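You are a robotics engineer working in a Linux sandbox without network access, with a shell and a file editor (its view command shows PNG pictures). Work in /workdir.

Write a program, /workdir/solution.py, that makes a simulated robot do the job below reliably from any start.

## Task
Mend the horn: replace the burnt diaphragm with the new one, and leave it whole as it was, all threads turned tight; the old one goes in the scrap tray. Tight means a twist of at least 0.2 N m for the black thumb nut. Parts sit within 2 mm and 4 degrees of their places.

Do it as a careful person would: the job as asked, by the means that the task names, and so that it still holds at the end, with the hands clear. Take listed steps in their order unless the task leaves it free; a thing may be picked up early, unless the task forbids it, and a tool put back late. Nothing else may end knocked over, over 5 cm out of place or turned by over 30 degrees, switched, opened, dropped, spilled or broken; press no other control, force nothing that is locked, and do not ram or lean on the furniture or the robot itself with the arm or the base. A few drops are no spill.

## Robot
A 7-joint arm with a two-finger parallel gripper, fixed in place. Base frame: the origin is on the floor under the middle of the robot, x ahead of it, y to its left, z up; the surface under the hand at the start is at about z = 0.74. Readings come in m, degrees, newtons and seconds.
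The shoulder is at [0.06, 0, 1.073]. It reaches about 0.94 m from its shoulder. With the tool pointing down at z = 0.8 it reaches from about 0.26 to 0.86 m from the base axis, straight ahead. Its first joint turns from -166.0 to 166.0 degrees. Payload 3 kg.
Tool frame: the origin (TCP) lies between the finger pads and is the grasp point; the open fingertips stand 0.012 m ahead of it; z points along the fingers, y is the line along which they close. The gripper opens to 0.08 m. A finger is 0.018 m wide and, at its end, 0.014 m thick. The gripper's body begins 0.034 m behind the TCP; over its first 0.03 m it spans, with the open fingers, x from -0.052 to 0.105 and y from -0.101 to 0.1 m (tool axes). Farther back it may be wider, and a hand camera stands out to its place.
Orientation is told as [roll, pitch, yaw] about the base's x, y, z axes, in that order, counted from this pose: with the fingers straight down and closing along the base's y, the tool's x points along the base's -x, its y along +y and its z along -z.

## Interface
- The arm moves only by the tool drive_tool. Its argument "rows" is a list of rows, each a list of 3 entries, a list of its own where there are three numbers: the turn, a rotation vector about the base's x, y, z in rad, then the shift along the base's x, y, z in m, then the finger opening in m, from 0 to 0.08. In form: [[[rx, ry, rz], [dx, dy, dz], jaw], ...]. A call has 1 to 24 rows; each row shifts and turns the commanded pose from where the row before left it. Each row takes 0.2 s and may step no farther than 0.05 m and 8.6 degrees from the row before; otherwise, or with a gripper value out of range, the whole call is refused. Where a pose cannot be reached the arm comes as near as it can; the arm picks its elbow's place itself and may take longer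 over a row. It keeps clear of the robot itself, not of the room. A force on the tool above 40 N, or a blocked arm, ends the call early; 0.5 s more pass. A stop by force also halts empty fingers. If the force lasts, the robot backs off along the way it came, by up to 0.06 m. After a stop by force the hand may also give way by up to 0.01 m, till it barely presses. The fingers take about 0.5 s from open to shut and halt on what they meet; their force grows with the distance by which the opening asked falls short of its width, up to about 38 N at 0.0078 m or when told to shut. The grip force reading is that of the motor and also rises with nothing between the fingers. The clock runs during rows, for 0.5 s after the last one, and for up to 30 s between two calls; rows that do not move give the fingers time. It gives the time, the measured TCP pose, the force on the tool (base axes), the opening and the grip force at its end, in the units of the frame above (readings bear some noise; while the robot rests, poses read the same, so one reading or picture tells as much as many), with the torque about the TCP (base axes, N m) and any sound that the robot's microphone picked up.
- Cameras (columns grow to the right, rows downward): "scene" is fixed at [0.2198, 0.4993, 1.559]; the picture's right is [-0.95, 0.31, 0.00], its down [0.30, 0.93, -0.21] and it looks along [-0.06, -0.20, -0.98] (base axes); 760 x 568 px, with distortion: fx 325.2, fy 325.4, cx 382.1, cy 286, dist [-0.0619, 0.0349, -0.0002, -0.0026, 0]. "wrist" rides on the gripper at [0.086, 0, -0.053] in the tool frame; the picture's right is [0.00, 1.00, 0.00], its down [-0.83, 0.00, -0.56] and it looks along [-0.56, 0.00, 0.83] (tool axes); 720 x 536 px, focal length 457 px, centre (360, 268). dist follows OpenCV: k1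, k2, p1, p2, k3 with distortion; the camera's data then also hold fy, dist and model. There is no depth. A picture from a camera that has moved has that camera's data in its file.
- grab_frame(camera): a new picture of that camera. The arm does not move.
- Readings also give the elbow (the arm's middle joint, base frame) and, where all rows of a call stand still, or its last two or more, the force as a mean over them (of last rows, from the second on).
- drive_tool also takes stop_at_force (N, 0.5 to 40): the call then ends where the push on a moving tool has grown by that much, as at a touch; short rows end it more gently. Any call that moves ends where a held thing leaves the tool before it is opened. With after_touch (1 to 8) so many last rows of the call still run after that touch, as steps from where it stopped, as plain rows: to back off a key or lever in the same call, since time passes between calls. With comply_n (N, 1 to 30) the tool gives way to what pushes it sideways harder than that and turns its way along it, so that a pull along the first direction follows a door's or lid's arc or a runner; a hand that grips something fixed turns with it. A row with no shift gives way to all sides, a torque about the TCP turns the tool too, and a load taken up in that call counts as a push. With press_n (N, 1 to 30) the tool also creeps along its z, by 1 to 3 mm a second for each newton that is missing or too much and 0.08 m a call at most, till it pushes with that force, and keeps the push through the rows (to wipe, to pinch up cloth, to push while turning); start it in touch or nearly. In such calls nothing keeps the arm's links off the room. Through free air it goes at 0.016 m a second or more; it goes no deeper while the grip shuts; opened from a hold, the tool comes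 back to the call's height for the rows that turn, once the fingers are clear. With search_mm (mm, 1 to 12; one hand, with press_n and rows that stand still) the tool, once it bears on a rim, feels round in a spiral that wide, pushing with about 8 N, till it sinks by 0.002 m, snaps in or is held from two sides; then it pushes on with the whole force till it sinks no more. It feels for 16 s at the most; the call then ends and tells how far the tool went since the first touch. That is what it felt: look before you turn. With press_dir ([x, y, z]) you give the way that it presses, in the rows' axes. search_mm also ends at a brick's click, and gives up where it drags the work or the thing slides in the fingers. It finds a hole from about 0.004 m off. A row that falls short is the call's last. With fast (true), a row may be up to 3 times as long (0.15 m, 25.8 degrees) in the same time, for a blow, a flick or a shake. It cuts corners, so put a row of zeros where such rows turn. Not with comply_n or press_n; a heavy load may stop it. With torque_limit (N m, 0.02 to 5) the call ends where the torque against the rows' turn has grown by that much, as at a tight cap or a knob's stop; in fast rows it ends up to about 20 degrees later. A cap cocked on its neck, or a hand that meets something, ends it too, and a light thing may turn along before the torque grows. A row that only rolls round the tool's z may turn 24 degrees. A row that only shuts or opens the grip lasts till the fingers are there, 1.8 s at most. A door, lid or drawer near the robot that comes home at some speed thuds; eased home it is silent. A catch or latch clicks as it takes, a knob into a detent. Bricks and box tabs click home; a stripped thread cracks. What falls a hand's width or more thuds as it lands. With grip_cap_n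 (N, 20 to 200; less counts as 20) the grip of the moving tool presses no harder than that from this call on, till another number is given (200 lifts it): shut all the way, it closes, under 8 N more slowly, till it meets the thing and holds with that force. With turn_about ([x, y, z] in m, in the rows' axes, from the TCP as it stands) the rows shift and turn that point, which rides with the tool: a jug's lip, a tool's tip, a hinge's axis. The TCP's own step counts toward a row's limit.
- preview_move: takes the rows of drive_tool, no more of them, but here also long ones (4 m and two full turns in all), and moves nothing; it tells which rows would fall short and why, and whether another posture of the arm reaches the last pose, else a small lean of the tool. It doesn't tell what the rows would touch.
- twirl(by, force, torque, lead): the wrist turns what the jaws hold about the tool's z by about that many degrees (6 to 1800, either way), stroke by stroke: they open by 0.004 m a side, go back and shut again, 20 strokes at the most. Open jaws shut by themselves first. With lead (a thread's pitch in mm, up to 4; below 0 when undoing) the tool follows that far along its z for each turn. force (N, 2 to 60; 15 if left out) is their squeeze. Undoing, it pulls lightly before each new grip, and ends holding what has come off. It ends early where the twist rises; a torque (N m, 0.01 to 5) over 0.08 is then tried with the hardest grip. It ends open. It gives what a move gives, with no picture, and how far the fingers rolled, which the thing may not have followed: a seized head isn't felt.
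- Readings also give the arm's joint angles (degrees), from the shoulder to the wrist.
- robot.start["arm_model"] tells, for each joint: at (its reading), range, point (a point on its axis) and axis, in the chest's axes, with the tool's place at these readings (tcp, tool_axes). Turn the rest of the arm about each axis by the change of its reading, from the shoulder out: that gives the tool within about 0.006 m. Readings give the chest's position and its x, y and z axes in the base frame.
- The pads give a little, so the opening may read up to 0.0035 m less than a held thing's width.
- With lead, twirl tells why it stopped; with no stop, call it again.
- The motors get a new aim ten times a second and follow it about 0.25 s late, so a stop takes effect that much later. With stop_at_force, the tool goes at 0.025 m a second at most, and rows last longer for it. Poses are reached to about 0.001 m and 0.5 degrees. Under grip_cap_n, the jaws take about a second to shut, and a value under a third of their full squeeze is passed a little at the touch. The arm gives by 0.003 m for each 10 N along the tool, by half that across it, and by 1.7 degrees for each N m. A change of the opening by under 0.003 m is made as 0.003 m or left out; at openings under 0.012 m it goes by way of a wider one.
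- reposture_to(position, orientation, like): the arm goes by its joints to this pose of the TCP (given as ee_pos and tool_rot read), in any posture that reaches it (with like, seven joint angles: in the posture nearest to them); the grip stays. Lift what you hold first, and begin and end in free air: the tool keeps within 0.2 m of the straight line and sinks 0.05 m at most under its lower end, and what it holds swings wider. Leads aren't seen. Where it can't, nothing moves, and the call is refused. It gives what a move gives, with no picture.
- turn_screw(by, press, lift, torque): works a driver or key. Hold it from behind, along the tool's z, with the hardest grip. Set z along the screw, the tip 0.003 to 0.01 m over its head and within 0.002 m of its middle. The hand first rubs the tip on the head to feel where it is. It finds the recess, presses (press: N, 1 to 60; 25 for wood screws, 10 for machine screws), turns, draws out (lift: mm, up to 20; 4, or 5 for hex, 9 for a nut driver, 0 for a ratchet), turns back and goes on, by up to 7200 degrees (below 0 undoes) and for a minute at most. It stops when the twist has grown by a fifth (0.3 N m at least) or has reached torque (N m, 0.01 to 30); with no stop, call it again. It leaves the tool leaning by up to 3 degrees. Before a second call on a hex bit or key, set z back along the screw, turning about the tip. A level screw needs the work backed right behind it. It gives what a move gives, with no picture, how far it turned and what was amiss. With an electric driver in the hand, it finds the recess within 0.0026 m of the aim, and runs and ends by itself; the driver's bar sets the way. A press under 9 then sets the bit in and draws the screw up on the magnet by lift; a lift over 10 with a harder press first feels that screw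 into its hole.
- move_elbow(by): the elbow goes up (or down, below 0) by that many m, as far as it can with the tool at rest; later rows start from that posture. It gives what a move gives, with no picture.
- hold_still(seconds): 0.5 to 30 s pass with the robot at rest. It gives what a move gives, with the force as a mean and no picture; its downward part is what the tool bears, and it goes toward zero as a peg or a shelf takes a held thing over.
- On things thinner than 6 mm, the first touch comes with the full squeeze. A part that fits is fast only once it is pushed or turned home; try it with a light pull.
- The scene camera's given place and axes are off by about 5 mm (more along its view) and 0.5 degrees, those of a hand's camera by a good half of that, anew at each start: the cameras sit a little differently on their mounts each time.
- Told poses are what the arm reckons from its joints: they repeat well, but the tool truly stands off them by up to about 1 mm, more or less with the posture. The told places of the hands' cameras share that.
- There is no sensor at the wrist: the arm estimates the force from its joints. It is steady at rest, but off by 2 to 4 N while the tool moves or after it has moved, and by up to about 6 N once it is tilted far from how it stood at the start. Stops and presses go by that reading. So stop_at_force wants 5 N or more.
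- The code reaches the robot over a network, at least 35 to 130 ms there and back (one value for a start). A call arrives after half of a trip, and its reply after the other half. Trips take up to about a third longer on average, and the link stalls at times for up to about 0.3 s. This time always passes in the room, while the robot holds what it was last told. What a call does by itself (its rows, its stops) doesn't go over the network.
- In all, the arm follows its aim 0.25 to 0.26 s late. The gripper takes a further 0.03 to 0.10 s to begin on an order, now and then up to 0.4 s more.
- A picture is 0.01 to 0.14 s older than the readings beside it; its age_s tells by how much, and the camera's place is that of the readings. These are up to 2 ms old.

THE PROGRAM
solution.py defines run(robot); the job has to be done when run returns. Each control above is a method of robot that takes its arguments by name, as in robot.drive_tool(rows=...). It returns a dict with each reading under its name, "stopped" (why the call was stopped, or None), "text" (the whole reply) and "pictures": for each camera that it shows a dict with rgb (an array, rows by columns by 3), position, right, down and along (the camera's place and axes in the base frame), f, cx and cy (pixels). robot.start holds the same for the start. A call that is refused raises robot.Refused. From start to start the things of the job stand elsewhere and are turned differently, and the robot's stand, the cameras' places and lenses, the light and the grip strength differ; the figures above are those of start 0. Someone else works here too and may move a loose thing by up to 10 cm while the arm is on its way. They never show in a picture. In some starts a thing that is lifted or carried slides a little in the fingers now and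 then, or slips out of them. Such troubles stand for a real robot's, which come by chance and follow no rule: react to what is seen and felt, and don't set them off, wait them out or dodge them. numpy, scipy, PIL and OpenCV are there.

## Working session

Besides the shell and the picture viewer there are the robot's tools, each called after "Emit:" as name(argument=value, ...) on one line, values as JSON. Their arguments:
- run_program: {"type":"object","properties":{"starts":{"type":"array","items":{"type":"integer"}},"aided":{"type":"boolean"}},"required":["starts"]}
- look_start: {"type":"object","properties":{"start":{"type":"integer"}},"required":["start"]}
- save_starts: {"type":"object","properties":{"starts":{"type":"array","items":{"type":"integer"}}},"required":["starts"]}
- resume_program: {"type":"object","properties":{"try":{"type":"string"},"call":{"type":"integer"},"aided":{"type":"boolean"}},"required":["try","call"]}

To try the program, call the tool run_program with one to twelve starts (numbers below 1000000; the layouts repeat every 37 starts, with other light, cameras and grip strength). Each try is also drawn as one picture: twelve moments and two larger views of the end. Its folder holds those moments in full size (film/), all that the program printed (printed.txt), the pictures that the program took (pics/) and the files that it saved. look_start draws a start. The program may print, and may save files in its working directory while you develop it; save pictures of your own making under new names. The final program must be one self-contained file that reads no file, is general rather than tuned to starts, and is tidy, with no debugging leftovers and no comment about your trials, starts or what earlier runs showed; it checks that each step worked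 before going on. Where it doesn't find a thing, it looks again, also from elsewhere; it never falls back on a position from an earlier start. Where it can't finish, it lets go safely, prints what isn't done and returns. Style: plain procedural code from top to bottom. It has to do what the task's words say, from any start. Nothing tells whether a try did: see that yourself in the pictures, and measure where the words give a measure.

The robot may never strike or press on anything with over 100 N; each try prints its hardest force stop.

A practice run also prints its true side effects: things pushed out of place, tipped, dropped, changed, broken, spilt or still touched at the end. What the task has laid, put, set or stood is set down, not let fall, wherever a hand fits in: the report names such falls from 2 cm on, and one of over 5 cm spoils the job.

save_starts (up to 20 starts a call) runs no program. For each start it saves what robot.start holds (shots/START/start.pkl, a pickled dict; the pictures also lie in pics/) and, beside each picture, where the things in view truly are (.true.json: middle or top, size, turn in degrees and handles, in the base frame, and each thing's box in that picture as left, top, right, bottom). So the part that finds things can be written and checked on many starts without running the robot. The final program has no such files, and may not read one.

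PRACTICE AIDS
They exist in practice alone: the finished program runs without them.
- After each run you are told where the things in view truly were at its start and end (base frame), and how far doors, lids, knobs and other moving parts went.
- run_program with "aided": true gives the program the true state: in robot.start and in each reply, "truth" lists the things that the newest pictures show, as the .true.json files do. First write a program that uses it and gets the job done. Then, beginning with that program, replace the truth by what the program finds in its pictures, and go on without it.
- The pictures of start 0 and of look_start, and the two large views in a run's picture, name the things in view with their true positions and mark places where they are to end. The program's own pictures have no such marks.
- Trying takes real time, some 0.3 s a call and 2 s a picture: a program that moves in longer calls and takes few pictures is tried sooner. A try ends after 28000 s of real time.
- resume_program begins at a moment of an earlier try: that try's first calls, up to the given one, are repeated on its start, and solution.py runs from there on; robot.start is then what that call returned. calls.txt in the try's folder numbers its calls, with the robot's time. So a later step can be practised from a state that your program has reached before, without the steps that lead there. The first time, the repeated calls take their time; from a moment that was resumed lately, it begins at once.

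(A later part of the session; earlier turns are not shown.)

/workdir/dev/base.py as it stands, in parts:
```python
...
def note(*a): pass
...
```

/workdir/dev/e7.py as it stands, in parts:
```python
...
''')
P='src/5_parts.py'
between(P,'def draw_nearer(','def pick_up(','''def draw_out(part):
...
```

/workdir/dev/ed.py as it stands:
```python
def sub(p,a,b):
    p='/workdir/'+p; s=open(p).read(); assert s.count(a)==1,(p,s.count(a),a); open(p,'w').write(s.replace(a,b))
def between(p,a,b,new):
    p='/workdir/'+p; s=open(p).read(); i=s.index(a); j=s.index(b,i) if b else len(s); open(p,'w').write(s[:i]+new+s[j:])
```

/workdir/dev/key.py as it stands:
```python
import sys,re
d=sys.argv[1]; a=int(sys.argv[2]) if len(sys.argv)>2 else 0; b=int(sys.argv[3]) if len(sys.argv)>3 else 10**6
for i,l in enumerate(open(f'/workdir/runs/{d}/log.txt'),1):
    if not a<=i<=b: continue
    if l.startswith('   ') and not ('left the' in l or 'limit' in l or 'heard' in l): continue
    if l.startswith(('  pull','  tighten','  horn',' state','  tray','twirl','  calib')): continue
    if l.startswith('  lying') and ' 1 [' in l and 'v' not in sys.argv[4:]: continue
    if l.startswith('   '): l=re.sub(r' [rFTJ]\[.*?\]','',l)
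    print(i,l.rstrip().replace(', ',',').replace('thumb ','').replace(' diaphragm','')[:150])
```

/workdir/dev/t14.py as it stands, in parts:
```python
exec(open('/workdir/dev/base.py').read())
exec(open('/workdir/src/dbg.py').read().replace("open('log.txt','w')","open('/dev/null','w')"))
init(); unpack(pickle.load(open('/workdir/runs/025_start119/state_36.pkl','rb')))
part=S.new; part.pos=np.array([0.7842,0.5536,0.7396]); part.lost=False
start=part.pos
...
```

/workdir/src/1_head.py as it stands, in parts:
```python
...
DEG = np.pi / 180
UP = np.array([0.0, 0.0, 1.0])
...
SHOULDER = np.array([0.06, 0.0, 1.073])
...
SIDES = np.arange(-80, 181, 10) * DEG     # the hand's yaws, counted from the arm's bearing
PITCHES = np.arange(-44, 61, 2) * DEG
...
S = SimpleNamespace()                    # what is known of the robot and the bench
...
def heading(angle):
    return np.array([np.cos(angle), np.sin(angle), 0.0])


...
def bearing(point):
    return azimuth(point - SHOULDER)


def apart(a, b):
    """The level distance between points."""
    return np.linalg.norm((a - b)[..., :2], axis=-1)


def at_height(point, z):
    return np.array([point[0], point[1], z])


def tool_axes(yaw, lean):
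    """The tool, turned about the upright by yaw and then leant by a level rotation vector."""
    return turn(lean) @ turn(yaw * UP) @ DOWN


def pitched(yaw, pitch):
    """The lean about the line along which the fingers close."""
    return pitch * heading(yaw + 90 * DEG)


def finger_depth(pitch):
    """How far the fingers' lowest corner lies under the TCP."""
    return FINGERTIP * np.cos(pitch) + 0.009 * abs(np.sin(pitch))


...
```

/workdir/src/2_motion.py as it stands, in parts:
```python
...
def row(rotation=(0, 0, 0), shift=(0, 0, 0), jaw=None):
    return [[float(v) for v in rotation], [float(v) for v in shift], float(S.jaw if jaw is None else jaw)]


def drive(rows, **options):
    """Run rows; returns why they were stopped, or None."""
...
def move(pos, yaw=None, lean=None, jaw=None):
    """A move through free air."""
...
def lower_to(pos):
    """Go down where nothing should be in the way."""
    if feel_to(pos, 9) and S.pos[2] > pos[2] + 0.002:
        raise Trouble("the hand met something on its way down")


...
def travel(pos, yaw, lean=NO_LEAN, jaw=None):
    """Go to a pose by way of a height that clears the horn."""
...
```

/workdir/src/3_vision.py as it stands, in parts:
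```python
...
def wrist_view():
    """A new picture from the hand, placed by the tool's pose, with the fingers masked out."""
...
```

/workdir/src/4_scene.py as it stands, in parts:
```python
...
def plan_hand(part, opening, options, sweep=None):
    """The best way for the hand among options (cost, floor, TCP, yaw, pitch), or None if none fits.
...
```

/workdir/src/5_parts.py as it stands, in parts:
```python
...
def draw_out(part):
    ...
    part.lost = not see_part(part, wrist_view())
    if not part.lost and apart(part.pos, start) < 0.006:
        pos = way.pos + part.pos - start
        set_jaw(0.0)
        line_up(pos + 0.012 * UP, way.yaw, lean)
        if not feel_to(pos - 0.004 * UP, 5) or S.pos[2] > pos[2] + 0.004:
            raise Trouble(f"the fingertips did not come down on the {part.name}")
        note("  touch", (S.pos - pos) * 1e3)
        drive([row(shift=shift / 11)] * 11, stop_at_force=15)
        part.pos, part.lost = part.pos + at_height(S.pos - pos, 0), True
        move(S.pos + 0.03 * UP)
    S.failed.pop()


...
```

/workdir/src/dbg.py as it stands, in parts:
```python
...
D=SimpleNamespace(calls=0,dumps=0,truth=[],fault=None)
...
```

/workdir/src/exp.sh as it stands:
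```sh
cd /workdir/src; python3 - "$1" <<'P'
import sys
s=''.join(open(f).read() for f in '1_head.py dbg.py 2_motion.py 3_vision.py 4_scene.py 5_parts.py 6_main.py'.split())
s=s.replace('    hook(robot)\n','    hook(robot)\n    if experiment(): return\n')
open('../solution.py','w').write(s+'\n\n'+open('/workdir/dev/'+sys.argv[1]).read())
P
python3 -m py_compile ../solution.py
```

```bash
cd /workdir; cat > /tmp/e.py <<'E'
import sys; sys.path.insert(0,'/workdir/dev')
from ed import *
sub('src/5_parts.py','''        drive([row(shift=shift / 11)] * 11, stop_at_force=15)
''','''        drive([row(shift=-0.0045 * UP), row()])
        drive([row(shift=shift / 11)] * 11, stop_at_force=20)
''')
E
python3 /tmp/e.py
cat > dev/x5.py <<'E'
def experiment():
    real=globals()['mount']; D.pushed=False
    def push():
        part=S.new; b=bearing(part.pos); best=None
        for dist in (0.1,0.085,0.07,0.055,0.04):
            for side in (-20,0,20,40,60):
                d=heading(b+side*DEG); goal=part.pos+dist*d
                if not S.bare[apart(S.grid,goal+0.025*d)<0.008].all(): continue
                if best and apart(goal,SHOULDER)<best[0]: continue
                opts=[]
                for yaw in b+SIDES:
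                    for pitch in PITCHES[::2]:
                        axes=tool_axes(yaw,pitched(yaw,pitch))
                        if abs(heading(yaw)@d)<0.93 or axes[:,2]@d<0: continue
                        tip=0.009*np.cos(pitch)+0.012*abs(np.sin(pitch))-0.004
                        opts.append((abs(pitch),at_height(goal,S.bench),goal-(0.029+tip)*d+(finger_depth(pitch)+0.0015)*UP,yaw,pitch))
                w=plan_hand(part,0.0,opts,-(dist+0.012)*d)
                if w: best=(apart(goal,SHOULDER),dist,d,w)
        note('push',best,part.pos,apart(part.pos,SHOULDER))
        if not best: return
        _,dist,d,w=best; start=w.pos-(dist+0.012)*d
        travel(start+0.03*UP,w.yaw,pitched(w.yaw,w.pitch),0.0); wrist_view(); lower_to(start)
        n=int((dist+0.012)/0.005); drive([row(shift=d*0.005)]*n,stop_at_force=15)
        move(S.pos+0.05*UP-0.02*d)
        note('== pushed',0)
    def fake(part):
        if part is S.new and not D.pushed:
            D.pushed=True; push()
        real(part)
    # keep the loosening short: the parts are taken off for real
    globals()['mount']=fake
    return False
E
sed -i 's/^part=S.new;/for p in S.parts: p.mounted=False; p.pos=None\npart=S.new;/' dev/t14.py; python3 dev/t14.py | head -5; sh src/exp.sh x5.py
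```

```text
0.0 (np.float64(0.82), 30, -24) [None, None, None]
40.0 (np.float64(0.85), -2, -26) [None, None, None]
-40.0 None [None, None, None]
80.0 None [None, None, None]
-80.0 None [None, None, None]
```

Emit:
run_program(starts=[153,156,170,176], aided=true)

```text
start 153: the program ran to its end; ended at 1046 s after 520 calls; force stops 0; side effects: none; picture: runs/027_start153/film.png
truly, at the start (base frame, m): horn driver middle [0.536, 0.451, 0.801], turned 51.0 degrees; diaphragm middle [0.754, 0.504, 0.749], turned 65.0 degrees; driver cover middle [0.536, 0.451, 0.854], turned 51.0 degrees; black thumb nut middle [0.5, 0.479, 0.862], turned 51.0 degrees; black thumb nut middle [0.529, 0.405, 0.862], turned 51.0 degrees; black thumb nut middle [0.578, 0.468, 0.862], turned 51.0 degrees; scrap tray top [0.33, 0.55, 0.744], turned 0.0 degrees
truly, at the end (base frame, m): horn driver middle [0.536, 0.451, 0.801], turned 51.0 degrees; driver cover middle [0.537, 0.452, 0.854], turned 51.0 degrees; black thumb nut middle [0.5, 0.48, 0.862], turned -131.0 degrees; black thumb nut middle [0.529, 0.405, 0.862], turned -168.0 degrees; black thumb nut middle [0.579, 0.468, 0.862], turned -160.0 degrees; burnt diaphragm middle [0.33, 0.552, 0.753], turned 142.0 degrees; scrap tray top [0.33, 0.55, 0.744], turned 0.0 degrees; scrap tray middle [0.33, 0.55, 0.752], turned 0.0 degrees; blue plug middle [0.074, 0.538, 0.747], turned 0.0 degrees; blue lead middle [0.05, 0.414, 0.743]; test speaker middle [0.05, 0.685, 0.786], turned 0.0 degrees
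The horn is mended.

start 156: the program ran to its end; ended at 1204 s after 554 calls; force stops 0; side effects: none; picture: runs/027_start156/film.png
truly, at the start (base frame, m): horn driver middle [0.562, 0.575, 0.801], turned 19.0 degrees; diaphragm middle [0.733, 0.481, 0.749], turned -79.0 degrees; driver cover middle [0.562, 0.575, 0.854], turned 19.0 degrees; black thumb nut middle [0.547, 0.618, 0.862], turned 19.0 degrees; black thumb nut middle [0.532, 0.54, 0.862], turned 19.0 degrees; black thumb nut middle [0.608, 0.567, 0.862], turned 19.0 degrees; scrap tray top [0.28, 0.65, 0.744], turned 0.0 degrees; blue lead middle [0.0, 0.514, 0.743]; blue plug middle [0.024, 0.638, 0.747], turned 0.0 degrees; blue plug middle [-0.024, 0.638, 0.747], turned 0.0 degrees
truly, at the end (base frame, m): horn driver middle [0.565, 0.575, 0.801], turned 20.0 degrees; driver cover middle [0.565, 0.575, 0.854], turned 19.0 degrees; black thumb nut middle [0.55, 0.618, 0.862], turned -161.0 degrees; black thumb nut middle [0.535, 0.54, 0.862], turned 169.0 degrees; black thumb nut middle [0.61, 0.567, 0.862], turned 163.0 degrees; burnt diaphragm middle [0.28, 0.652, 0.753], turned 161.0 degrees; scrap tray top [0.28, 0.651, 0.744], turned 0.0 degrees; scrap tray middle [0.28, 0.651, 0.752], turned 0.0 degrees; blue plug middle [0.024, 0.638, 0.747], turned 0.0 degrees; horn driver leaflet middle [0.361, 0.869, 0.873], turned 10.0 degrees; blue lead middle [0.0, 0.514, 0.743]; blue plug middle [-0.024, 0.638, 0.747], turned 0.0 degrees; test speaker middle [0.0, 0.785, 0.786], turned 0.0 degrees
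The horn is mended.

start 170: the program ran to its end; ended at 692 s after 329 calls; force stops 0; side effects: none; picture: runs/027_start170/film.png
truly, at the start (base frame, m): horn driver middle [0.545, 0.592, 0.801], turned -21.0 degrees; diaphragm middle [0.737, 0.517, 0.749], turned -8.0 degrees; driver cover middle [0.545, 0.592, 0.854], turned -21.0 degrees; black thumb nut middle [0.562, 0.635, 0.862], turned -21.0 degrees; black thumb nut middle [0.5, 0.584, 0.862], turned -21.0 degrees; black thumb nut middle [0.574, 0.556, 0.862], turned -21.0 degrees; scrap tray top [0.28, 0.65, 0.744], turned 0.0 degrees; blue lead middle [0.0, 0.514, 0.743]
truly, at the end (base frame, m): horn driver middle [0.545, 0.592, 0.802], turned -21.0 degrees; diaphragm middle [0.777, 0.576, 0.749], turned -11.0 degrees; driver cover middle [0.365, 0.493, 0.762], turned -24.0 degrees; black thumb nut middle [0.257, 0.53, 0.748], turned 65.0 degrees; black thumb nut middle [0.253, 0.455, 0.748], turned -136.0 degrees; black thumb nut middle [0.457, 0.428, 0.748], turned -149.0 degrees; burnt diaphragm middle [0.28, 0.652, 0.753], turned -141.0 degrees; scrap tray top [0.28, 0.65, 0.744], turned 0.0 degrees
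Setback: the hand cannot get at the new diaphragm.
Setback: the hand cannot get at the new diaphragm.
Setback: the hand cannot get at the new diaphragm.
Setback: the hand cannot get at the new diaphragm.
Setback: the hand cannot get at the new diaphragm.
Setback: the hand cannot get at the new diaphragm.
Setback: the hand cannot get at the new diaphragm.
Setback: the hand cannot get at the new diaphragm.
Setback: the hand cannot get at the new diaphragm.
Not done: seat the new diaphragm; put the cover back; tighten nut 1; tighten nut 2; tighten nut 3; see that the burnt diaphragm is still in the tray.

start 176: the program ran to its end; ended at 914 s after 504 calls; force stops 0; side effects: none; picture: runs/027_start176/film.png
truly, at the start (base frame, m): horn driver middle [0.557, 0.574, 0.801], turned -1.0 degrees; diaphragm middle [0.799, 0.455, 0.749], turned 36.0 degrees; driver cover middle [0.557, 0.574, 0.854], turned -1.0 degrees; black thumb nut middle [0.558, 0.62, 0.862], turned -1.0 degrees; black thumb nut middle [0.516, 0.552, 0.862], turned -1.0 degrees; black thumb nut middle [0.596, 0.55, 0.862], turned -1.0 degrees; scrap tray top [0.33, 0.6, 0.744], turned 0.0 degrees; blue lead middle [0.05, 0.464, 0.743]; yellow plug middle [-0.057, 0.588, 0.747], turned 0.0 degrees; blue plug middle [0.026, 0.588, 0.747], turned 0.0 degrees; blue plug middle [0.074, 0.588, 0.747], turned 0.0 degrees; test speaker middle [0.05, 0.735, 0.786], turned 0.0 degrees; crossover unit middle [-0.215, 0.735, 0.777], turned 0.0 degrees
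truly, at the end (base frame, m): horn driver middle [0.531, 0.566, 0.801], turned 7.0 degrees; driver cover middle [0.53, 0.567, 0.854], turned 7.0 degrees; black thumb nut middle [0.52, 0.705, 0.748], turned -61.0 degrees; black thumb nut middle [0.297, 0.478, 0.748], turned 65.0 degrees; black thumb nut middle [0.589, 0.382, 0.748], turned 125.0 degrees; burnt diaphragm middle [0.331, 0.602, 0.753], turned -24.0 degrees; scrap tray top [0.33, 0.6, 0.744], turned 0.0 degrees; horn driver leaflet middle [0.527, 0.846, 0.873], turned -14.0 degrees; scrap tray middle [0.33, 0.6, 0.752], turned 0.0 degrees
Setback: the thumb nut does not go on.
Setback: the thumb nut does not go on.
Setback: the horn had to be looked for again.
Setback: the nut could not be turned: None.
Setback: the horn had to be looked for again.
Setback: the fingers missed the thumb nut.
Setback: the fingers missed the thumb nut.
Setback: the fingers missed the thumb nut.
Setback: the fingers missed the thumb nut.
Not done: tighten nut 1; tighten nut 2; tighten nut 3; see that the burnt diaphragm is still in the tray.
```

```bash
cd /workdir; for s in 153 156 170 176; do echo "--- $s"; python3 dev/key.py 027_start$s | sed -n '/seat the new/,/put the cover/p' | head -24 | cut -c1-150; done; python3 dev/key.py 027_start176 | sed -n '/put the cover/,$p' | cut -c1-170
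```

```text
--- 153
380 == seat the new 472.8
382 push (np.float64(0.8960889502625173),0.04,array([0.55866466,0.82939363,0.        ]),namespace(cost=np.float64(1.3789870371465236),floor=array([0.7
391 == pushed 0
393  pick new [0.7541,0.505,0.7399] [0.0,0.0,1.0] 30 -26 0.8384
397   see new 0.124 214 [0.7533,0.504,0.7397] False
420   lying new 3 [0.7781,0.5396,0.7399] 0.9338 [0.7772,0.5391,0.7396] [0.0235,0.0146,0.9996]
421  draw new [0.7772,0.5391,0.7399] [-0.0124,-0.0536,-0.0] 30 -38 0.466
427   see new 0.7845 208 [0.777,0.5393,0.7395] True
435   touch [0.3809,-0.2277,0.5077]
460   lying new 3 [0.7655,0.4863,0.7399] 0.9169 [0.7649,0.486,0.7396] [0.0182,0.0123,0.9998]
461  pick new [0.7649,0.486,0.7399] [0.0,0.0,1.0] 20 -22 0.7475
467   see new 0.8426 214 [0.7644,0.486,0.7396] True
481  set down new [0.7078,0.3676,0.7399] 30 -22.1 0 -4.805
488   held new 0.7702 147 [-0.1201,0.1635,17.4041] [-20.6791,-0.2122,-53.4335] -0.0036
492   touch True [0.1737,0.6939,0.2119]
497   see new 0.8448 215 [0.7082,0.3677,0.7396] True
498  pick new [0.7082,0.3677,0.7396] [0.0,0.0,1.0] 20 0 0.005236
502   see new 0.9168 213 [0.7086,0.3677,0.7393] True
517   held new 0.8393 165 [0.1224,-0.012,13.3724] [0.4877,0.5927,-57.2906] -0.0009933
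523   first touch [0.0409,0.4956,-0.3703]
528 mounted new 0.9045 [0.216,0.6559,-0.8188] [-0.338,-0.1,57.2947]
529 == put the cover back 614.8
--- 156
386 == seat the new 506.5
388 push (np.float64(0.908920117993741),0.085,array([0.56594213,0.82444497,0.        ]),namespace(cost=np.float64(0.9318334706517177),floor=array([0.7
397 == pushed 0
399  pick new [0.7343,0.4815,0.7409] [0.0,0.0,1.0] 10 -10 0.5007
406   see new 0.08051 215 [0.7537,0.4818,0.7409] False
431   lying new 3 [0.7905,0.5459,0.7409] 0.9067 [0.7894,0.5453,0.7411] [0.0067,0.0075,0.9999]
432  draw new [0.7894,0.5453,0.7409] [-0.0126,-0.0535,-0.0] 180 38 1.554
438   see new 0.919 159 [0.7886,0.5451,0.7409] True
446   touch [0.8364,-0.0246,1.0247]
476   lying new 3 [0.7895,0.5245,0.7409] 0.9148 [0.7888,0.5234,0.7413] [0.0123,0.012,0.9999]
477  draw new [0.7888,0.5234,0.7409] [-0.0447,-0.0321,-0.0] 20 -36 -0.01705
483   see new 0.6805 209 [0.7889,0.5234,0.7411] True
487   touch [0.7278,0.1198,0.5027]
515   lying new 3 [0.7445,0.4923,0.7409] 0.9392 [0.744,0.4916,0.741] [0.0106,0.013,0.9999]
516  pick new [0.744,0.4916,0.7409] [0.0,0.0,1.0] 20 -16 0.6264
522   see new 0.8334 214 [0.7438,0.4915,0.741] True
528  set down new [0.1309,0.5756,0.7409] -50 -15.8 0 -4.178
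536   held new 0.8077 153 [-2.3717,-0.2811,16.2516] [-14.5401,0.4987,-55.4179] -0.005593
543   touch True [0.2998,0.8174,0.2804]
548   see new 0.8633 214 [0.1305,0.5762,0.7409] True
549  pick new [0.1305,0.5762,0.7409] [0.0,0.0,1.0] 0 0 0.01151
556   see new 0.9139 212 [0.1309,0.5765,0.7407] True
571   held new 0.785 165 [-0.0161,-0.0499,14.1379] [0.3726,-0.0102,-57.2946] -0.000426
575   first touch [0.3939,0.7014,-0.0377]
--- 170
374 == seat the new 458.9
376 push (np.float64(0.9187764556912291),0.07,array([0.54034056,0.84144642,0.        ]),namespace(cost=np.float64(1.9573930705328242),floor=array([0.7
386 == pushed 0
388  pick new [0.7384,0.5166,0.7408] [0.0,0.0,1.0] 0 -18 0.6921
396   see new 0.07849 213 [0.7295,0.5189,0.7409] False
421   lying new 3 [0.7793,0.5758,0.7408] 0.777 [0.7788,0.5752,0.7414] [0.0215,0.0244,0.9995]
422  TROUBLE the hand cannot get at the new
448   lying new 3 [0.7794,0.5755,0.7408] 0.8839 [0.7788,0.5749,0.7414] [-0.0015,0.0144,0.9999]
449  TROUBLE the hand cannot get at the new
475   lying new 3 [0.7798,0.5758,0.7408] 0.8989 [0.7789,0.5752,0.7413] [0.0001,0.0158,0.9999]
476  TROUBLE the hand cannot get at the new
502   lying new 3 [0.7798,0.5757,0.7408] 0.8585 [0.7789,0.5752,0.7414] [-0.0075,0.013,0.9999]
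503  TROUBLE the hand cannot get at the new
529   lying new 3 [0.7798,0.5762,0.7408] 0.8917 [0.779,0.5756,0.7411] [-0.0041,0.0112,0.9999]
530  TROUBLE the hand cannot get at the new
556   lying new 3 [0.7796,0.5758,0.7408] 0.892 [0.779,0.5755,0.7412] [-0.0042,0.0132,0.9999]
557  TROUBLE the hand cannot get at the new
583   lying new 3 [0.779,0.5751,0.7408] 0.8782 [0.7787,0.5753,0.7413] [-0.0008,0.0213,0.9998]
584  TROUBLE the hand cannot get at the new
609   lying new 3 [0.7803,0.5756,0.7408] 0.8019 [0.779,0.5754,0.7412] [-0.0134,0.012,0.9998]
610  TROUBLE the hand cannot get at the new
636   lying new 3 [0.78,0.5766,0.7408] 0.8859 [0.7788,0.5753,0.7413] [0.005,0.02,0.9998]
637  TROUBLE the hand cannot get at the new
--- 176
381 == seat the new 467.6
383 push (np.float64(0.9067381853705331),0.04,array([0.62093229,0.7838642 ,0.        ]),namespace(cost=np.float64(4.357239269784588),floor=array([0.82
392 == pushed 0
394  pick new [0.8001,0.4556,0.7401] [0.0,0.0,1.0] -30 -34 2.089
401   see new 0.1309 209 [0.8124,0.44,0.7401] False
427   lying new 3 [0.8347,0.4842,0.7401] 0.8295 [0.8329,0.4823,0.7414] [0.0241,0.0145,0.9996]
428  draw new [0.8329,0.4823,0.7401] [-0.0467,-0.0291,-0.0] 160 58 4.145
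434   see new 0.9634 174 [0.8299,0.4829,0.7401] True
439   touch [-0.8455,1.2524,0.5429]
469   lying new 3 [0.8275,0.481,0.7401] 0.7533 [0.8263,0.4804,0.742] [0.0098,-0.0338,0.9994]
470  draw new [0.8263,0.4804,0.7401] [-0.0466,-0.0292,-0.0] -20 -38 2.442
477   see new 0.6503 206 [0.8262,0.4803,0.7411] True
481   touch [0.7346,-0.1032,0.5404]
510   lying new 3 [0.7822,0.4532,0.7401] 0.8285 [0.7808,0.4517,0.7417] [0.0203,0.011,0.9997]
511  pick new [0.7808,0.4517,0.7401] [0.0,0.0,1.0] -30 -34 1.124
518   see new 0.6931 209 [0.7806,0.4522,0.7411] True
528  set down new [0.6811,0.4305,0.7401] 80 -33.7 0 -4.722
537   held new 0.8025 151 [3.87,0.3404,18.3027] [-33.0395,0.073,-46.8102] -0.0005837
541   touch True [0.8693,-0.1576,-1.1843]
546   see new 0.8099 209 [0.6837,0.4288,0.7396] True
547  pick new [0.6837,0.4288,0.7396] [0.0,0.0,1.0] 10 0 0
554   see new 0.8658 213 [0.6839,0.4297,0.7402] True
566   held new 0.8057 165 [-0.5326,-0.0499,13.4699] [0.6663,0.283,-57.2912] -0.000654
570   first touch [0.1926,-0.1764,0.3247]
576 == put the cover back 664
578  pick cover [0.4099,0.4359,0.7405] [0.0,0.0,1.0] 10 0 0
585   see cover 0.7719 408 [0.4103,0.4358,0.7407] True
598   held cover 0.8134 306 [0.1063,-0.0829,36.916] [0.3637,0.242,-57.2941] -0.2458
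606   first touch [0.415,0.3969,20.3854]
608 searched [-0.285,-0.1031,0.0854]
613 mounted cover 0.8581 [0.1205,-0.2607,0.1739] [-0.0982,0.1166,57.2956]
614 == tighten nut 1 712.4
616  pick nut [0.521,0.3908,0.7402] [0.0,0.0,1.0] 0 0 0.005236
623   see nut 0.7956 99 [0.5215,0.3908,0.7403] True
638   held nut 0.2028 71 [0.4352,0.2338,15.7] [0.1408,0.1143,-57.2955] 7.836e-05
642   first touch [0.1724,0.0471,3.1356]
644 searched [-0.0276,0.0471,3.0356]
645  TROUBLE the nut does not go on
650   held nut 0.2273 71 [0.0743,-0.3594,15.1234] [-0.0323,-0.1742,-57.2955] 8.517e-05
658   first touch [0.2934,-0.3093,3.5356]
660 searched [-9.3066,0.0907,3.3356]
661  TROUBLE the nut does not go on
663  set down nut [0.3931,0.4785,0.7401] 60 0.1 0 -4.755
669   held nut 0.2502 70 [-0.1034,0.3428,15.231] [-0.2027,-0.1873,-57.2951] 0.0002268
673   touch True [0.567,0.4434,6.7358]
678   see nut 0.6988 100 [0.394,0.4794,0.7402] True
708   lying nut 3 [0.3949,0.4808,0.7401] 0.7706 [0.3946,0.4796,0.7407] [-0.0287,-0.0119,0.9995]
709  pick nut [0.3946,0.4796,0.7401] [0.0,0.0,1.0] 10 0 0.0016
715   see nut 0.7638 99 [0.3944,0.4793,0.7402] True
730   held nut 0.6324 73 [0.2493,-0.1137,14.446] [-0.2949,-0.0244,-57.295] 0.0003996
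737  TROUBLE the horn had to be looked for again
744   held nut 0.6611 73 [0.1,-0.0809,14.5072] [-0.2779,0.1614,-57.2949] -0.0001499
752   first touch [-0.1595,0.2155,-3.1072]
757  TROUBLE the nut could not be turned: None
771  TROUBLE the horn had to be looked for again
786  TROUBLE the fingers missed the nut
802  TROUBLE the fingers missed the nut
815  TROUBLE the fingers missed the nut
826  TROUBLE the fingers missed the nut
```

View /workdir/runs/027_start176/film.png

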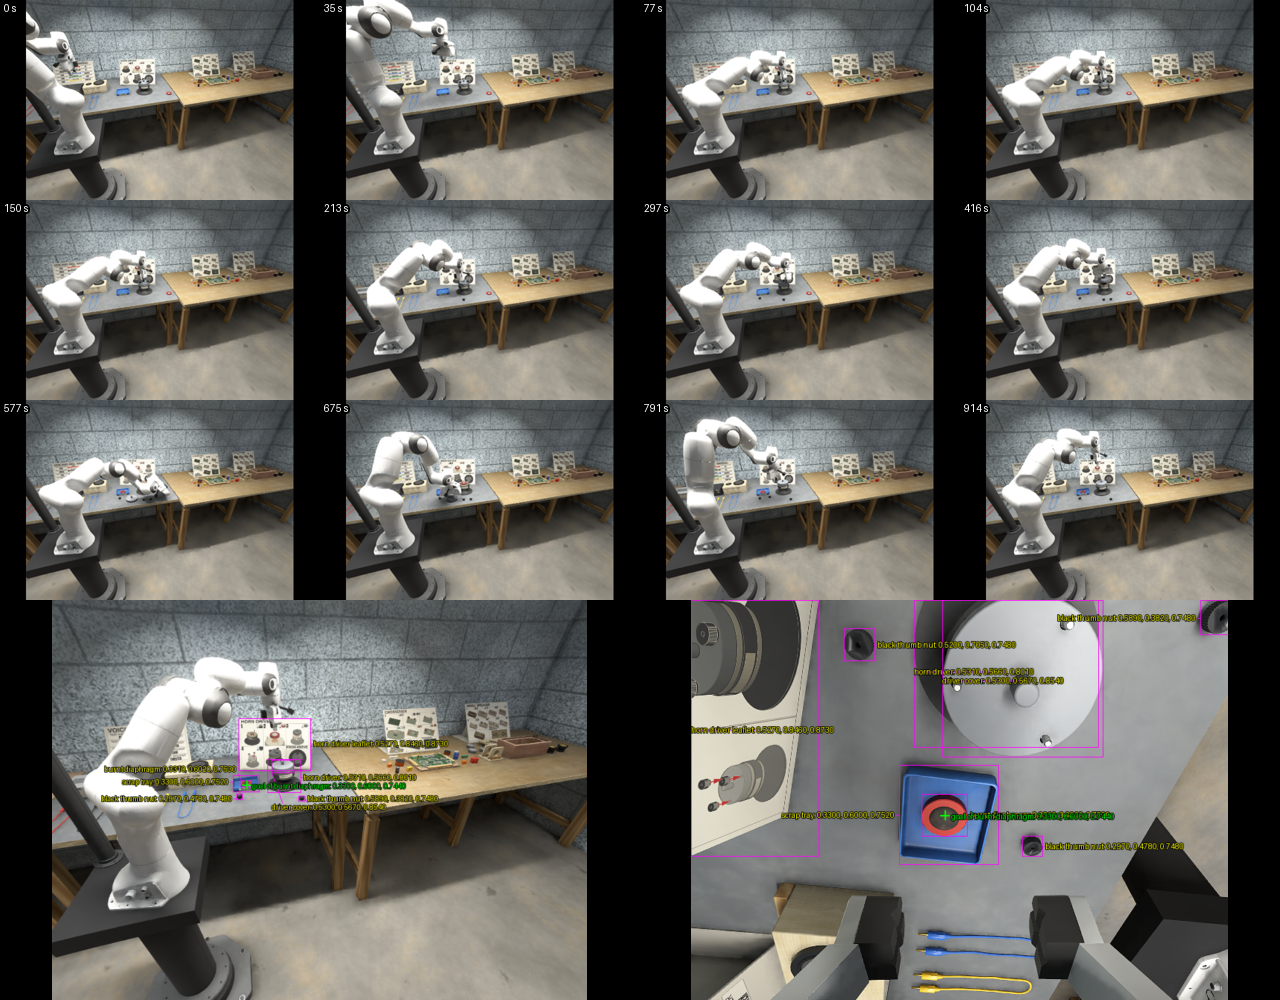

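```bash
cd /workdir; sed -n 620,790p runs/027_start176/log.txt | sed -E 's/truth (horn[^;]*;).*(cove[^;]*;)/\1/; s/burn.*//; s/ T\[[^]]*\]//; s/ J\[[^]]*\]//; s/; the commanded.*//' | grep -v "lying thumb nut 1" | cut -c1-215
```

```text
   drive 17 {'stop_at_force': 9} t720.7 p[0.5207, 0.3904, 0.8053] r[-0.1, 0.1, 40.2] F[0.5, 0.3, 0.4] w0.0405 g0  
    PIC 54 held None
      horn[0.556, 0.574, 0.801] y-1 t0; nut[0.52, 0.391, 0.748] y26 t0; nut[0.297, 0.478, 0.748] y65 t0; nut[0.589, 0.382, 0.748] y125 t0; tray[0.33, 0.6, 0.752] y0 t0;
  see thumb nut 0.7956 99 [0.5215, 0.3908, 0.7403] True
   drive 2 {} t721.8 p[0.5214, 0.3915, 0.776] r[-0.1, 0.1, 40.2] F[0.8, 0.1, -0.3] w0.0405 g0  
   drive 2 {} t722.7 p[0.5215, 0.3914, 0.7748] r[-0.1, 0.1, 40.7] F[1.1, 0.3, -0.1] w0.0405 g0  
   drive 2 {} t723.7 p[0.5211, 0.3906, 0.7751] r[-0.1, 0.1, 40.2] F[1.3, 0.2, -0.5] w0.0405 g0  
   drive 2 {} t724.6 p[0.5213, 0.3906, 0.7754] r[0.2, -0.3, 40.2] F[1.7, -0.1, -0.8] w0.0405 g0  
   drive 6 {'stop_at_force': 9} t726.4 p[0.5219, 0.3902, 0.7556] r[0.2, -0.3, 40.2] F[1.5, 0.5, -0.3] w0.0405 g0  
   drive 2 {} t727.3 p[0.5218, 0.391, 0.7556] r[-0.1, 0.1, 40.2] F[1.2, -0.3, 0.0] w0.0405 g0  
   drive 3 {} t728.7 p[0.5212, 0.3914, 0.7557] r[-0.1, 0.1, 40.2] F[1.0, -0.4, 0.0] w0.0246 g40  
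   drive 3 {'stop_at_force': 15} t729.8 p[0.5211, 0.3904, 0.7668] r[-0.1, 0.1, 40.2] F[1.2, 0.7, 0.3] w0.0246 g40  
   drive 7 {} t731.8 p[0.5213, 0.3905, 0.9253] r[-0.1, 0.1, 40.2] F[0.4, -0.5, -0.6] w0.0244 g40  
   drive 11 {} t734.5 p[0.5481, 0.5016, 0.9251] r[-0.2, 0.0, 113.6] F[-0.6, 0.8, 0.0] w0.0244 g40  
   drive 11 {} t737.3 p[0.5579, 0.6207, 0.925] r[0.3, 0.2, -174.0] F[-1.0, -0.2, -0.2] w0.0244 g40  
   drive 2 {} t738.2 p[0.5569, 0.6211, 0.9189] r[0.1, -0.2, -173.4] F[-1.2, 0.4, 0.6] w0.0244 g40  
    PIC 55 held thumb nut
      horn[0.556, 0.574, 0.801] y-1 t0; nut[0.557, 0.62, 0.908] y172 t1; nut[0.297, 0.478, 0.748] y65 t0; nut[0.589, 0.382, 0.748] y125 t0; tray[0.33, 0.6, 0.752] y0 t0;
  held thumb nut 0.2028 71 [0.4352, 0.2338, 15.7] [0.1408, 0.1143, -57.2955] 7.836e-05
  horn 0.7728 445 [-0.2718, 0.4862, 0.572]
   drive 3 {} t739.5 p[0.5565, 0.6213, 0.8819] r[-0.2, 0.3, -174.0] F[-0.1, 1.2, 1.0] w0.0244 g40  
   drive 3 {'stop_at_force': 6} t740.6 p[0.557, 0.6213, 0.8786] r[-0.2, 0.3, -174.0] F[0.3, 1.3, 2.2] w0.0244 g40 stopped in row 3: the force on the tool changed by as much as was asked
  first touch [0.1724, 0.0471, 3.1356]
   drive 24 {'press_n': 8, 'search_mm': 4} t744.7 p[0.5568, 0.6213, 0.8785] r[0.2, 0.5, -174.0] F[0.1, 1.7, 2.0] w0.0244 g40 stopped in row 18: it sank and bears again, or is held from two sides
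searched [-0.0276, 0.0471, 3.0356]
 TROUBLE the thumb nut does not go on
   drive 3 {} t746.0 p[0.5571, 0.6212, 0.9255] r[0.2, 0.6, -174.0] F[0.4, 0.5, 0.7] w0.0244 g40  
   drive 2 {} t747.0 p[0.5568, 0.6215, 0.9175] r[0.0, 0.1, -173.5] F[-0.2, 0.7, -0.3] w0.0244 g40  
    PIC 56 held thumb nut
      horn[0.555, 0.576, 0.801] y0 t0; nut[0.557, 0.62, 0.906] y172 t2; nut[0.297, 0.478, 0.748] y65 t0; nut[0.589, 0.382, 0.748] y125 t0; tray[0.33, 0.6, 0.752] y0 t0;
  held thumb nut 0.2273 71 [0.0743, -0.3594, 15.1234] [-0.0323, -0.1742, -57.2955] 8.517e-05
  horn 0.7512 447 [-1.4075, 2.2639, 0.2256]
   drive 3 {} t748.3 p[0.5539, 0.6232, 0.8823] r[0.1, 0.0, -174.0] F[-0.6, -0.5, -0.5] w0.0244 g40  
   drive 2 {} t749.2 p[0.554, 0.6231, 0.8826] r[0.1, 0.0, -173.5] F[-0.2, -0.2, -0.8] w0.0244 g40  
   drive 2 {} t750.2 p[0.554, 0.624, 0.8825] r[0.1, 0.0, -173.5] F[-0.2, -0.1, -0.3] w0.0244 g40  
   drive 2 {} t751.1 p[0.5541, 0.624, 0.8826] r[0.1, 0.0, -173.5] F[-0.2, 0.0, -0.4] w0.0244 g40  
   drive 2 {} t752.1 p[0.555, 0.6228, 0.8823] r[-0.1, -0.4, -174.0] F[-0.3, 0.1, -0.5] w0.0244 g40  
   drive 3 {'stop_at_force': 6} t753.2 p[0.5545, 0.6232, 0.879] r[-0.2, -0.4, -174.0] F[-0.1, 0.3, 0.5] w0.0244 g40 stopped in row 3: the force on the tool changed by as much as was asked
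  first touch [0.2934, -0.3093, 3.5356]
   drive 24 {'press_n': 8, 'search_mm': 4} t760.4 p[0.5449, 0.6236, 0.8788] r[-0.3, -0.1, -172.3] F[-0.4, 2.0, 8.9] w0.0244 g40  
searched [-9.3066, 0.0907, 3.3356]
 TROUBLE the thumb nut does not go on
   drive 3 {} t761.6 p[0.5454, 0.6227, 0.9208] r[-0.3, -0.1, -172.3] F[-0.5, 0.5, -0.4] w0.0244 g40  
 set down thumb nut [0.3931, 0.4785, 0.7401] 60 0.1 0 -4.755
   drive 11 {} t764.6 p[0.3937, 0.4785, 0.9249] r[-0.1, -0.1, 115.1] F[0.4, 0.0, -1.1] w0.0241 g40  
   drive 3 {} t765.7 p[0.3926, 0.4789, 0.8695] r[0.1, 0.1, 115.2] F[0.6, 1.4, -0.6] w0.0241 g40  
   drive 17 {'stop_at_force': 9} t769.7 p[0.3928, 0.4789, 0.8048] r[0.1, 0.1, 115.2] F[0.4, 0.2, -0.9] w0.0241 g40  
    PIC 57 held thumb nut
      horn[0.547, 0.577, 0.802] y4 t0; nut[0.392, 0.479, 0.791] y100 t0; nut[0.297, 0.478, 0.748] y65 t0; nut[0.589, 0.382, 0.748] y125 t0; 
  held thumb nut 0.2502 70 [-0.1034, 0.3428, 15.231] [-0.2027, -0.1873, -57.2951] 0.0002268
   drive 2 {} t770.7 p[0.3925, 0.4782, 0.7855] r[0.2, 0.1, 115.2] F[-0.2, 0.1, 0.0] w0.0241 g40  
   drive 2 {} t771.7 p[0.3928, 0.4787, 0.7856] r[-0.2, 0.4, 115.2] F[-0.7, 0.1, -0.1] w0.0241 g40  
   drive 10 {'stop_at_force': 6} t773.9 p[0.3936, 0.4791, 0.7622] r[-0.2, 0.4, 115.2] F[-0.4, -0.3, 0.3] w0.0241 g40 stopped in row 8: the force on the tool changed by as much as was asked
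  touch True [0.567, 0.4434, 6.7358]
   drive 2 {} t775.0 p[0.3928, 0.4793, 0.7622] r[-0.2, 0.4, 115.2] F[-0.6, 0.2, -0.1] w0.0362 g0  
   drive 3 {} t776.2 p[0.3931, 0.4787, 0.8126] r[-0.4, 0.3, 115.1] F[0.8, 1.1, 0.4] w0.0362 g0  
    PIC 58 held None
      horn[0.547, 0.577, 0.802] y4 t0; nut[0.394, 0.479, 0.748] y100 t0; nut[0.297, 0.478, 0.748] y65 t0; nut[0.589, 0.382, 0.748] y125 t0; 
  see thumb nut 0.6988 100 [0.394, 0.4794, 0.7402] True
   drive 4 {} t777.6 p[0.3932, 0.4791, 0.9247] r[-0.4, 0.3, 115.1] F[0.6, 0.4, 0.5] w0.0362 g0  
   drive 10 {} t780.2 p[0.3422, 0.4058, 1.0363] r[0.1, 9.8, 55.2] F[0.7, 0.1, 0.7] w0.0362 g0  
    PIC 59 held None
      horn[0.547, 0.577, 0.802] y4 t0; nut[0.394, 0.479, 0.748] y100 t0; nut[0.297, 0.478, 0.748] y65 t0; nut[0.589, 0.382, 0.748] y125 t0; 
   drive 11 {} t784.6 p[0.3148, 0.5024, 0.944] r[0.0, -0.1, -14.9] F[0.5, -0.5, 0.6] w0.0362 g0  
    PIC 60 held None
      horn[0.547, 0.577, 0.802] y4 t0; nut[0.394, 0.479, 0.748] y100 t0; nut[0.297, 0.478, 0.748] y65 t0; nut[0.589, 0.382, 0.748] y125 t0; 
   drive 12 {} t787.7 p[0.3603, 0.4054, 0.9442] r[-0.1, 0.2, 65.1] F[0.2, 0.7, 1.0] w0.0362 g0  
    PIC 61 held None
      horn[0.547, 0.577, 0.802] y4 t0; nut[0.394, 0.479, 0.748] y100 t0; nut[0.297, 0.478, 0.748] y65 t0; nut[0.589, 0.382, 0.748] y125 t0; 
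   drive 12 {} t790.7 p[0.4636, 0.4336, 0.9443] r[0.2, 0.1, 145.2] F[-0.1, 1.2, -0.6] w0.0362 g0  
    PIC 62 held None
      horn[0.547, 0.577, 0.802] y4 t0; nut[0.394, 0.479, 0.748] y100 t0; nut[0.297, 0.478, 0.748] y65 t0; nut[0.589, 0.382, 0.748] y125 t0; 
  lying thumb nut 3 [0.3949, 0.4808, 0.7401] 0.7706 [0.3946, 0.4796, 0.7407] [-0.0287, -0.0119, 0.9995]
 pick thumb nut [0.3946, 0.4796, 0.7401] [0.0, 0.0, 1.0] 10 0 0.0016
   drive 12 {} t796.1 p[0.3943, 0.4792, 0.9255] r[-0.2, -0.2, 64.9] F[1.2, -0.7, 0.4] w0.0402 g0  
   drive 3 {} t797.2 p[0.3938, 0.4795, 0.8704] r[-0.1, 0.1, 65.0] F[0.6, 0.0, -0.8] w0.0402 g0  
   drive 17 {'stop_at_force': 9} t801.4 p[0.3944, 0.48, 0.8057] r[-0.1, 0.1, 65.1] F[-0.5, 0.5, 0.5] w0.0402 g0  
    PIC 63 held None
      horn[0.547, 0.577, 0.802] y4 t0; nut[0.394, 0.479, 0.748] y100 t0; nut[0.297, 0.478, 0.748] y65 t0; nut[0.589, 0.382, 0.748] y125 t0; 
  see thumb nut 0.7638 99 [0.3944, 0.4793, 0.7402] True
   drive 2 {} t802.5 p[0.3941, 0.4791, 0.7744] r[-0.1, 0.1, 65.1] F[-0.5, -0.3, 0.6] w0.0402 g0  
   drive 5 {'stop_at_force': 9} t804.0 p[0.3947, 0.4789, 0.7557] r[-0.1, 0.1, 65.1] F[0.4, -0.5, 0.8] w0.0402 g0  
   drive 2 {} t805.0 p[0.395, 0.4792, 0.7559] r[0.4, 0.1, 65.1] F[0.2, -0.7, 0.8] w0.0402 g0  
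   drive 2 {} t805.9 p[0.3938, 0.4793, 0.7549] r[0.0, -0.5, 65.1] F[0.5, -0.3, 0.9] w0.0402 g0  
   drive 2 {} t806.9 p[0.3947, 0.4793, 0.755] r[-0.1, 0.0, 65.1] F[0.1, -0.2, 0.7] w0.0402 g0  
   drive 3 {} t808.3 p[0.3947, 0.4793, 0.7549] r[-0.1, 0.0, 65.1] F[0.0, -0.2, 0.7] w0.0250 g40  
   drive 4 {'stop_at_force': 15} t809.7 p[0.3944, 0.4792, 0.7678] r[-0.1, 0.0, 65.1] F[0.1, 0.6, 0.6] w0.0250 g40  
   drive 7 {} t811.6 p[0.3944, 0.4794, 0.9254] r[-0.1, 0.0, 65.0] F[-0.3, 0.2, 0.5] w0.0250 g40  
   drive 12 {} t814.6 p[0.4949, 0.5747, 0.9252] r[0.1, 0.2, 143.8] F[1.1, -0.5, -0.9] w0.0250 g40  
   elbow t815.6 p[0.4948, 0.5754, 0.9252] r[0.1, 0.3, 143.7] F[0.4, -0.6, 0.0] w0.0250 g40  
   drive 7 {} t817.6 p[0.5542, 0.6233, 0.9251] r[0.1, 0.0, -173.5] F[0.5, 0.5, 0.4] w0.0250 g40  
   drive 2 {} t818.5 p[0.5546, 0.6233, 0.9179] r[0.1, 0.0, -173.0] F[1.2, -0.6, 1.5] w0.0250 g41  
    PIC 64 held thumb nut
      horn[0.547, 0.577, 0.802] y4 t0; nut[0.555, 0.622, 0.911] y-138 t0; nut[0.297, 0.478, 0.748] y65 t0; nut[0.589, 0.382, 0.748] y125 t0; tray[0.33, 0.6, 0.752] y0 t0;
  held thumb nut 0.6324 73 [0.2493, -0.1137, 14.446] [-0.2949, -0.0244, -57.295] 0.0003996
  horn 0.3909 460 [-5.8693, -0.0305, 0.0182]
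   drive 2 {} t819.6 p[0.5546, 0.623, 0.9249] r[0.1, 0.0, -173.0] F[0.4, -0.5, 0.2] w0.0250 g40  
   drive 12 {} t822.5 p[0.5122, 0.5444, 0.993] r[-0.1, -0.1, 107.4] F[0.9, 0.0, -1.3] w0.0250 g40  
   drive 9 {} t824.9 p[0.4794, 0.4892, 1.0433] r[-0.2, -0.2, 49.5] F[0.0, 0.9, 0.2] w0.0250 g40  
    PIC 65 held thumb nut
      horn[0.547, 0.577, 0.802] y4 t0; nut[0.478, 0.489, 1.037] y85 t0; nut[0.297, 0.478, 0.748] y65 t0; nut[0.589, 0.382, 0.748] y125 t0; 
 TROUBLE the horn had to be looked for again
   drive 2 {} t826.1 p[0.4795, 0.4893, 1.0435] r[-0.2, -0.2, 49.5] F[0.0, 0.8, 0.2] w0.0250 g40  
   drive 11 {} t829.0 p[0.5047, 0.5552, 0.9817] r[-0.1, 0.3, 122.1] F[-0.9, 0.3, 0.9] w0.0248 g40  
   drive 10 {} t831.5 p[0.5242, 0.6169, 0.9252] r[0.1, 0.0, -172.1] F[0.9, 0.3, -1.1] w0.0248 g40  
   drive 2 {} t832.5 p[0.5241, 0.6171, 0.9182] r[0.1, 0.0, -171.7] F[0.8, 0.2, -1.1] w0.0248 g40  
    PIC 66 held thumb nut
      horn[0.547, 0.577, 0.802] y4 t0; nut[0.525, 0.617, 0.912] y-122 t1; nut[0.297, 0.478, 0.748] y65 t0; nut[0.589, 0.382, 0.748] y125 t0; 
  held thumb nut 0.6611 73 [0.1, -0.0809, 14.5072] [-0.2779, 0.1614, -57.2949] -0.0001499
  horn 0.6461 428 [-0.4175, 0.2866, 0.3922]
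   drive 3 {} t833.8 p[0.5233, 0.6176, 0.8814] r[-0.3, 0.1, -172.2] F[1.5, 1.1, -1.1] w0.0248 g40  
   drive 2 {} t834.7 p[0.5242, 0.6173, 0.8813] r[0.2, -0.1, -171.6] F[1.4, 1.9, -0.7] w0.0248 g40  
   drive 2 {} t835.7 p[0.5232, 0.6178, 0.8815] r[0.2, -0.1, -172.1] F[2.0, 2.1, -0.5] w0.0248 g40  
   drive 2 {} t836.6 p[0.5244, 0.6171, 0.8813] r[-0.3, 0.1, -172.2] F[1.6, 1.7, -1.1] w0.0248 g40  
   drive 2 {} t837.6 p[0.524, 0.6172, 0.8817] r[0.0, -0.1, -171.8] F[1.4, 1.8, -0.7] w0.0248 g40  
   drive 3 {'stop_at_force': 6} t838.7 p[0.5235, 0.6175, 0.8715] r[0.0, -0.1, -171.8] F[0.4, 1.3, 0.0] w0.0248 g40  
  first touch [-0.1595, 0.2155, -3.1072]
   drive 10 {} t841.3 p[0.5245, 0.6174, 0.8753] r[0.0, -0.5, 8.4] F[2.3, -0.7, 7.4] w0.0248 g40  
   drive 2 {} t842.2 p[0.5237, 0.6172, 0.8754] r[0.0, -0.4, 8.5] F[1.5, 0.9, 3.4] w0.0248 g40  
  pull 0.1
   drive 21 {} t848.0 p[0.528, 0.613, 0.8701] r[-0.3, -0.1, 8.0] F[5.8, -9.4, 0.0] w0.0053 g40  
 TROUBLE the nut could not be turned: None
   drive 2 {} t849.4 p[0.5281, 0.6129, 0.8701] r[-0.3, -0.1, 8.1] F[0.1, -0.2, 0.0] w0.0153 g0  
   drive 3 {} t850.5 p[0.5232, 0.6173, 0.9262] r[-0.3, -0.1, 8.1] F[0.3, 0.4, 0.1] w0.0153 g0  
   drive 11 {} t853.3 p[0.5235, 0.6172, 0.9259] r[0.2, 0.3, 83.2] F[1.8, 1.2, 0.5] w0.0404 g0  
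   drive 15 {} t856.9 p[0.5231, 0.6174, 0.9241] r[0.2, -0.3, -171.9] F[-0.7, 0.6, -0.1] w0.0404 g0  
   drive 2 {} t857.9 p[0.5238, 0.6171, 0.92] r[-0.3, -0.1, -172.0] F[0.3, 1.3, 0.9] w0.0404 g0  
    PIC 67 held None
      horn[0.531, 0.566, 0.801] y7 t0; nut[0.52, 0.705, 0.748] y-61 t0; nut[0.297, 0.478, 0.748] y65 t0; nut[0.589, 0.382, 0.748] y125 t0; 
  horn 0.11 478 [-1.008, -0.3727, -0.4668]
   drive 2 {} t858.9 p[0.5236, 0.6171, 0.9247] r[-0.2, -0.1, -172.0] F[-0.3, 0.4, 0.3] w0.0404 g0  
   drive 12 {} t861.9 p[0.4952, 0.5414, 0.9943] r[-0.3, 0.1, 108.3] F[0.0, -0.4, -0.6] w0.0404 g0  
   drive 9 {} t864.2 p[0.4713, 0.4887, 1.0433] r[0.3, -0.1, 49.7] F[-0.1, 0.8, -0.4] w0.0404 g0  
    PIC 68 held None
      horn[0.531, 0.566, 0.801] y7 t0; nut[0.52, 0.705, 0.748] y-61 t0; nut[0.297, 0.478, 0.748] y65 t0; nut[0.589, 0.382, 0.748] y125 t0; 
 TROUBLE the horn had to be looked for again
   drive 2 {} t865.5 p[0.4713, 0.4888, 1.0434] r[0.3, -0.1, 49.8] F[-0.2, 0.8, -0.3] w0.0404 g0  
   drive 11 {} t868.2 p[0.4939, 0.5508, 0.9817] r[0.0, -0.1, 122.9] F[-0.2, 0.7, -0.9] w0.0404 g0  
   drive 10 {} t870.8 p[0.5116, 0.6092, 0.9255] r[0.0, 0.0, -171.6] F[1.6, -1.4, 0.9] w0.0404 g0  
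   drive 2 {} t871.8 p[0.5105, 0.6086, 0.9189] r[0.0, 0.0, -171.6] F[0.6, 0.2, 0.6] w0.0404 g0  
    PIC 69 held None
      horn[0.531, 0.566, 0.801] y7 t0; nut[0.52, 0.705, 0.748] y-61 t0; nut[0.297, 0.478, 0.748] y65 t0; nut[0.589, 0.382, 0.748] y125 t0; 
  horn 0.5804 483 [-0.0029, 0.2861, 0.0864]
   drive 2 {} t872.8 p[0.5087, 0.6075, 0.886] r[0.0, 0.0, -171.6] F[0.4, 0.7, 1.6] w0.0404 g0  
   drive 2 {} t873.8 p[0.5087, 0.6075, 0.886] r[0.0, 0.0, -171.6] F[0.4, 0.7, 1.6] w0.0404 g0  
   drive 2 {} t874.7 p[0.5084, 0.6082, 0.8858] r[0.0, 0.0, -171.6] F[0.6, 0.9, 1.0] w0.0404 g0  
   drive 5 {'stop_at_force': 9} t876.3 p[0.5082, 0.6078, 0.8701] r[0.0, 0.0, -171.6] F[0.3, 0.3, 0.4] w0.0404 g0  
   drive 2 {} t877.2 p[0.5084, 0.6078, 0.8687] r[0.0, 0.0, -171.6] F[0.3, -0.1, 0.3] w0.0404 g0  
   drive 3 {} t878.6 p[0.5084, 0.6079, 0.8689] r[0.0, 0.0, -171.6] F[0.4, 0.2, 0.4] w0.0000 g29  
   drive 2 {} t879.8 p[0.5084, 0.6079, 0.8689] r[0.0, 0.0, -171.6] F[0.3, 0.1, 0.5] w0.0400 g0  
 TROUBLE the fingers missed the thumb nut
   drive 3 {} t880.9 p[0.5086, 0.6072, 0.9245] r[0.0, 0.0, -171.6] F[-0.5, 0.7, 0.6] w0.0400 g0  
   drive 2 {} t881.9 p[0.5087, 0.6085, 0.9194] r[0.0, 0.0, -171.1] F[-0.5, 1.1, 0.3] w0.0400 g0  
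    PIC 70 held None
      horn[0.531, 0.566, 0.801] y7 t0; nut[0.52, 0.705, 0.748] y-61 t0; nut[0.297, 0.478, 0.748] y65 t0; nut[0.589, 0.382, 0.748] y125 t0; 
```

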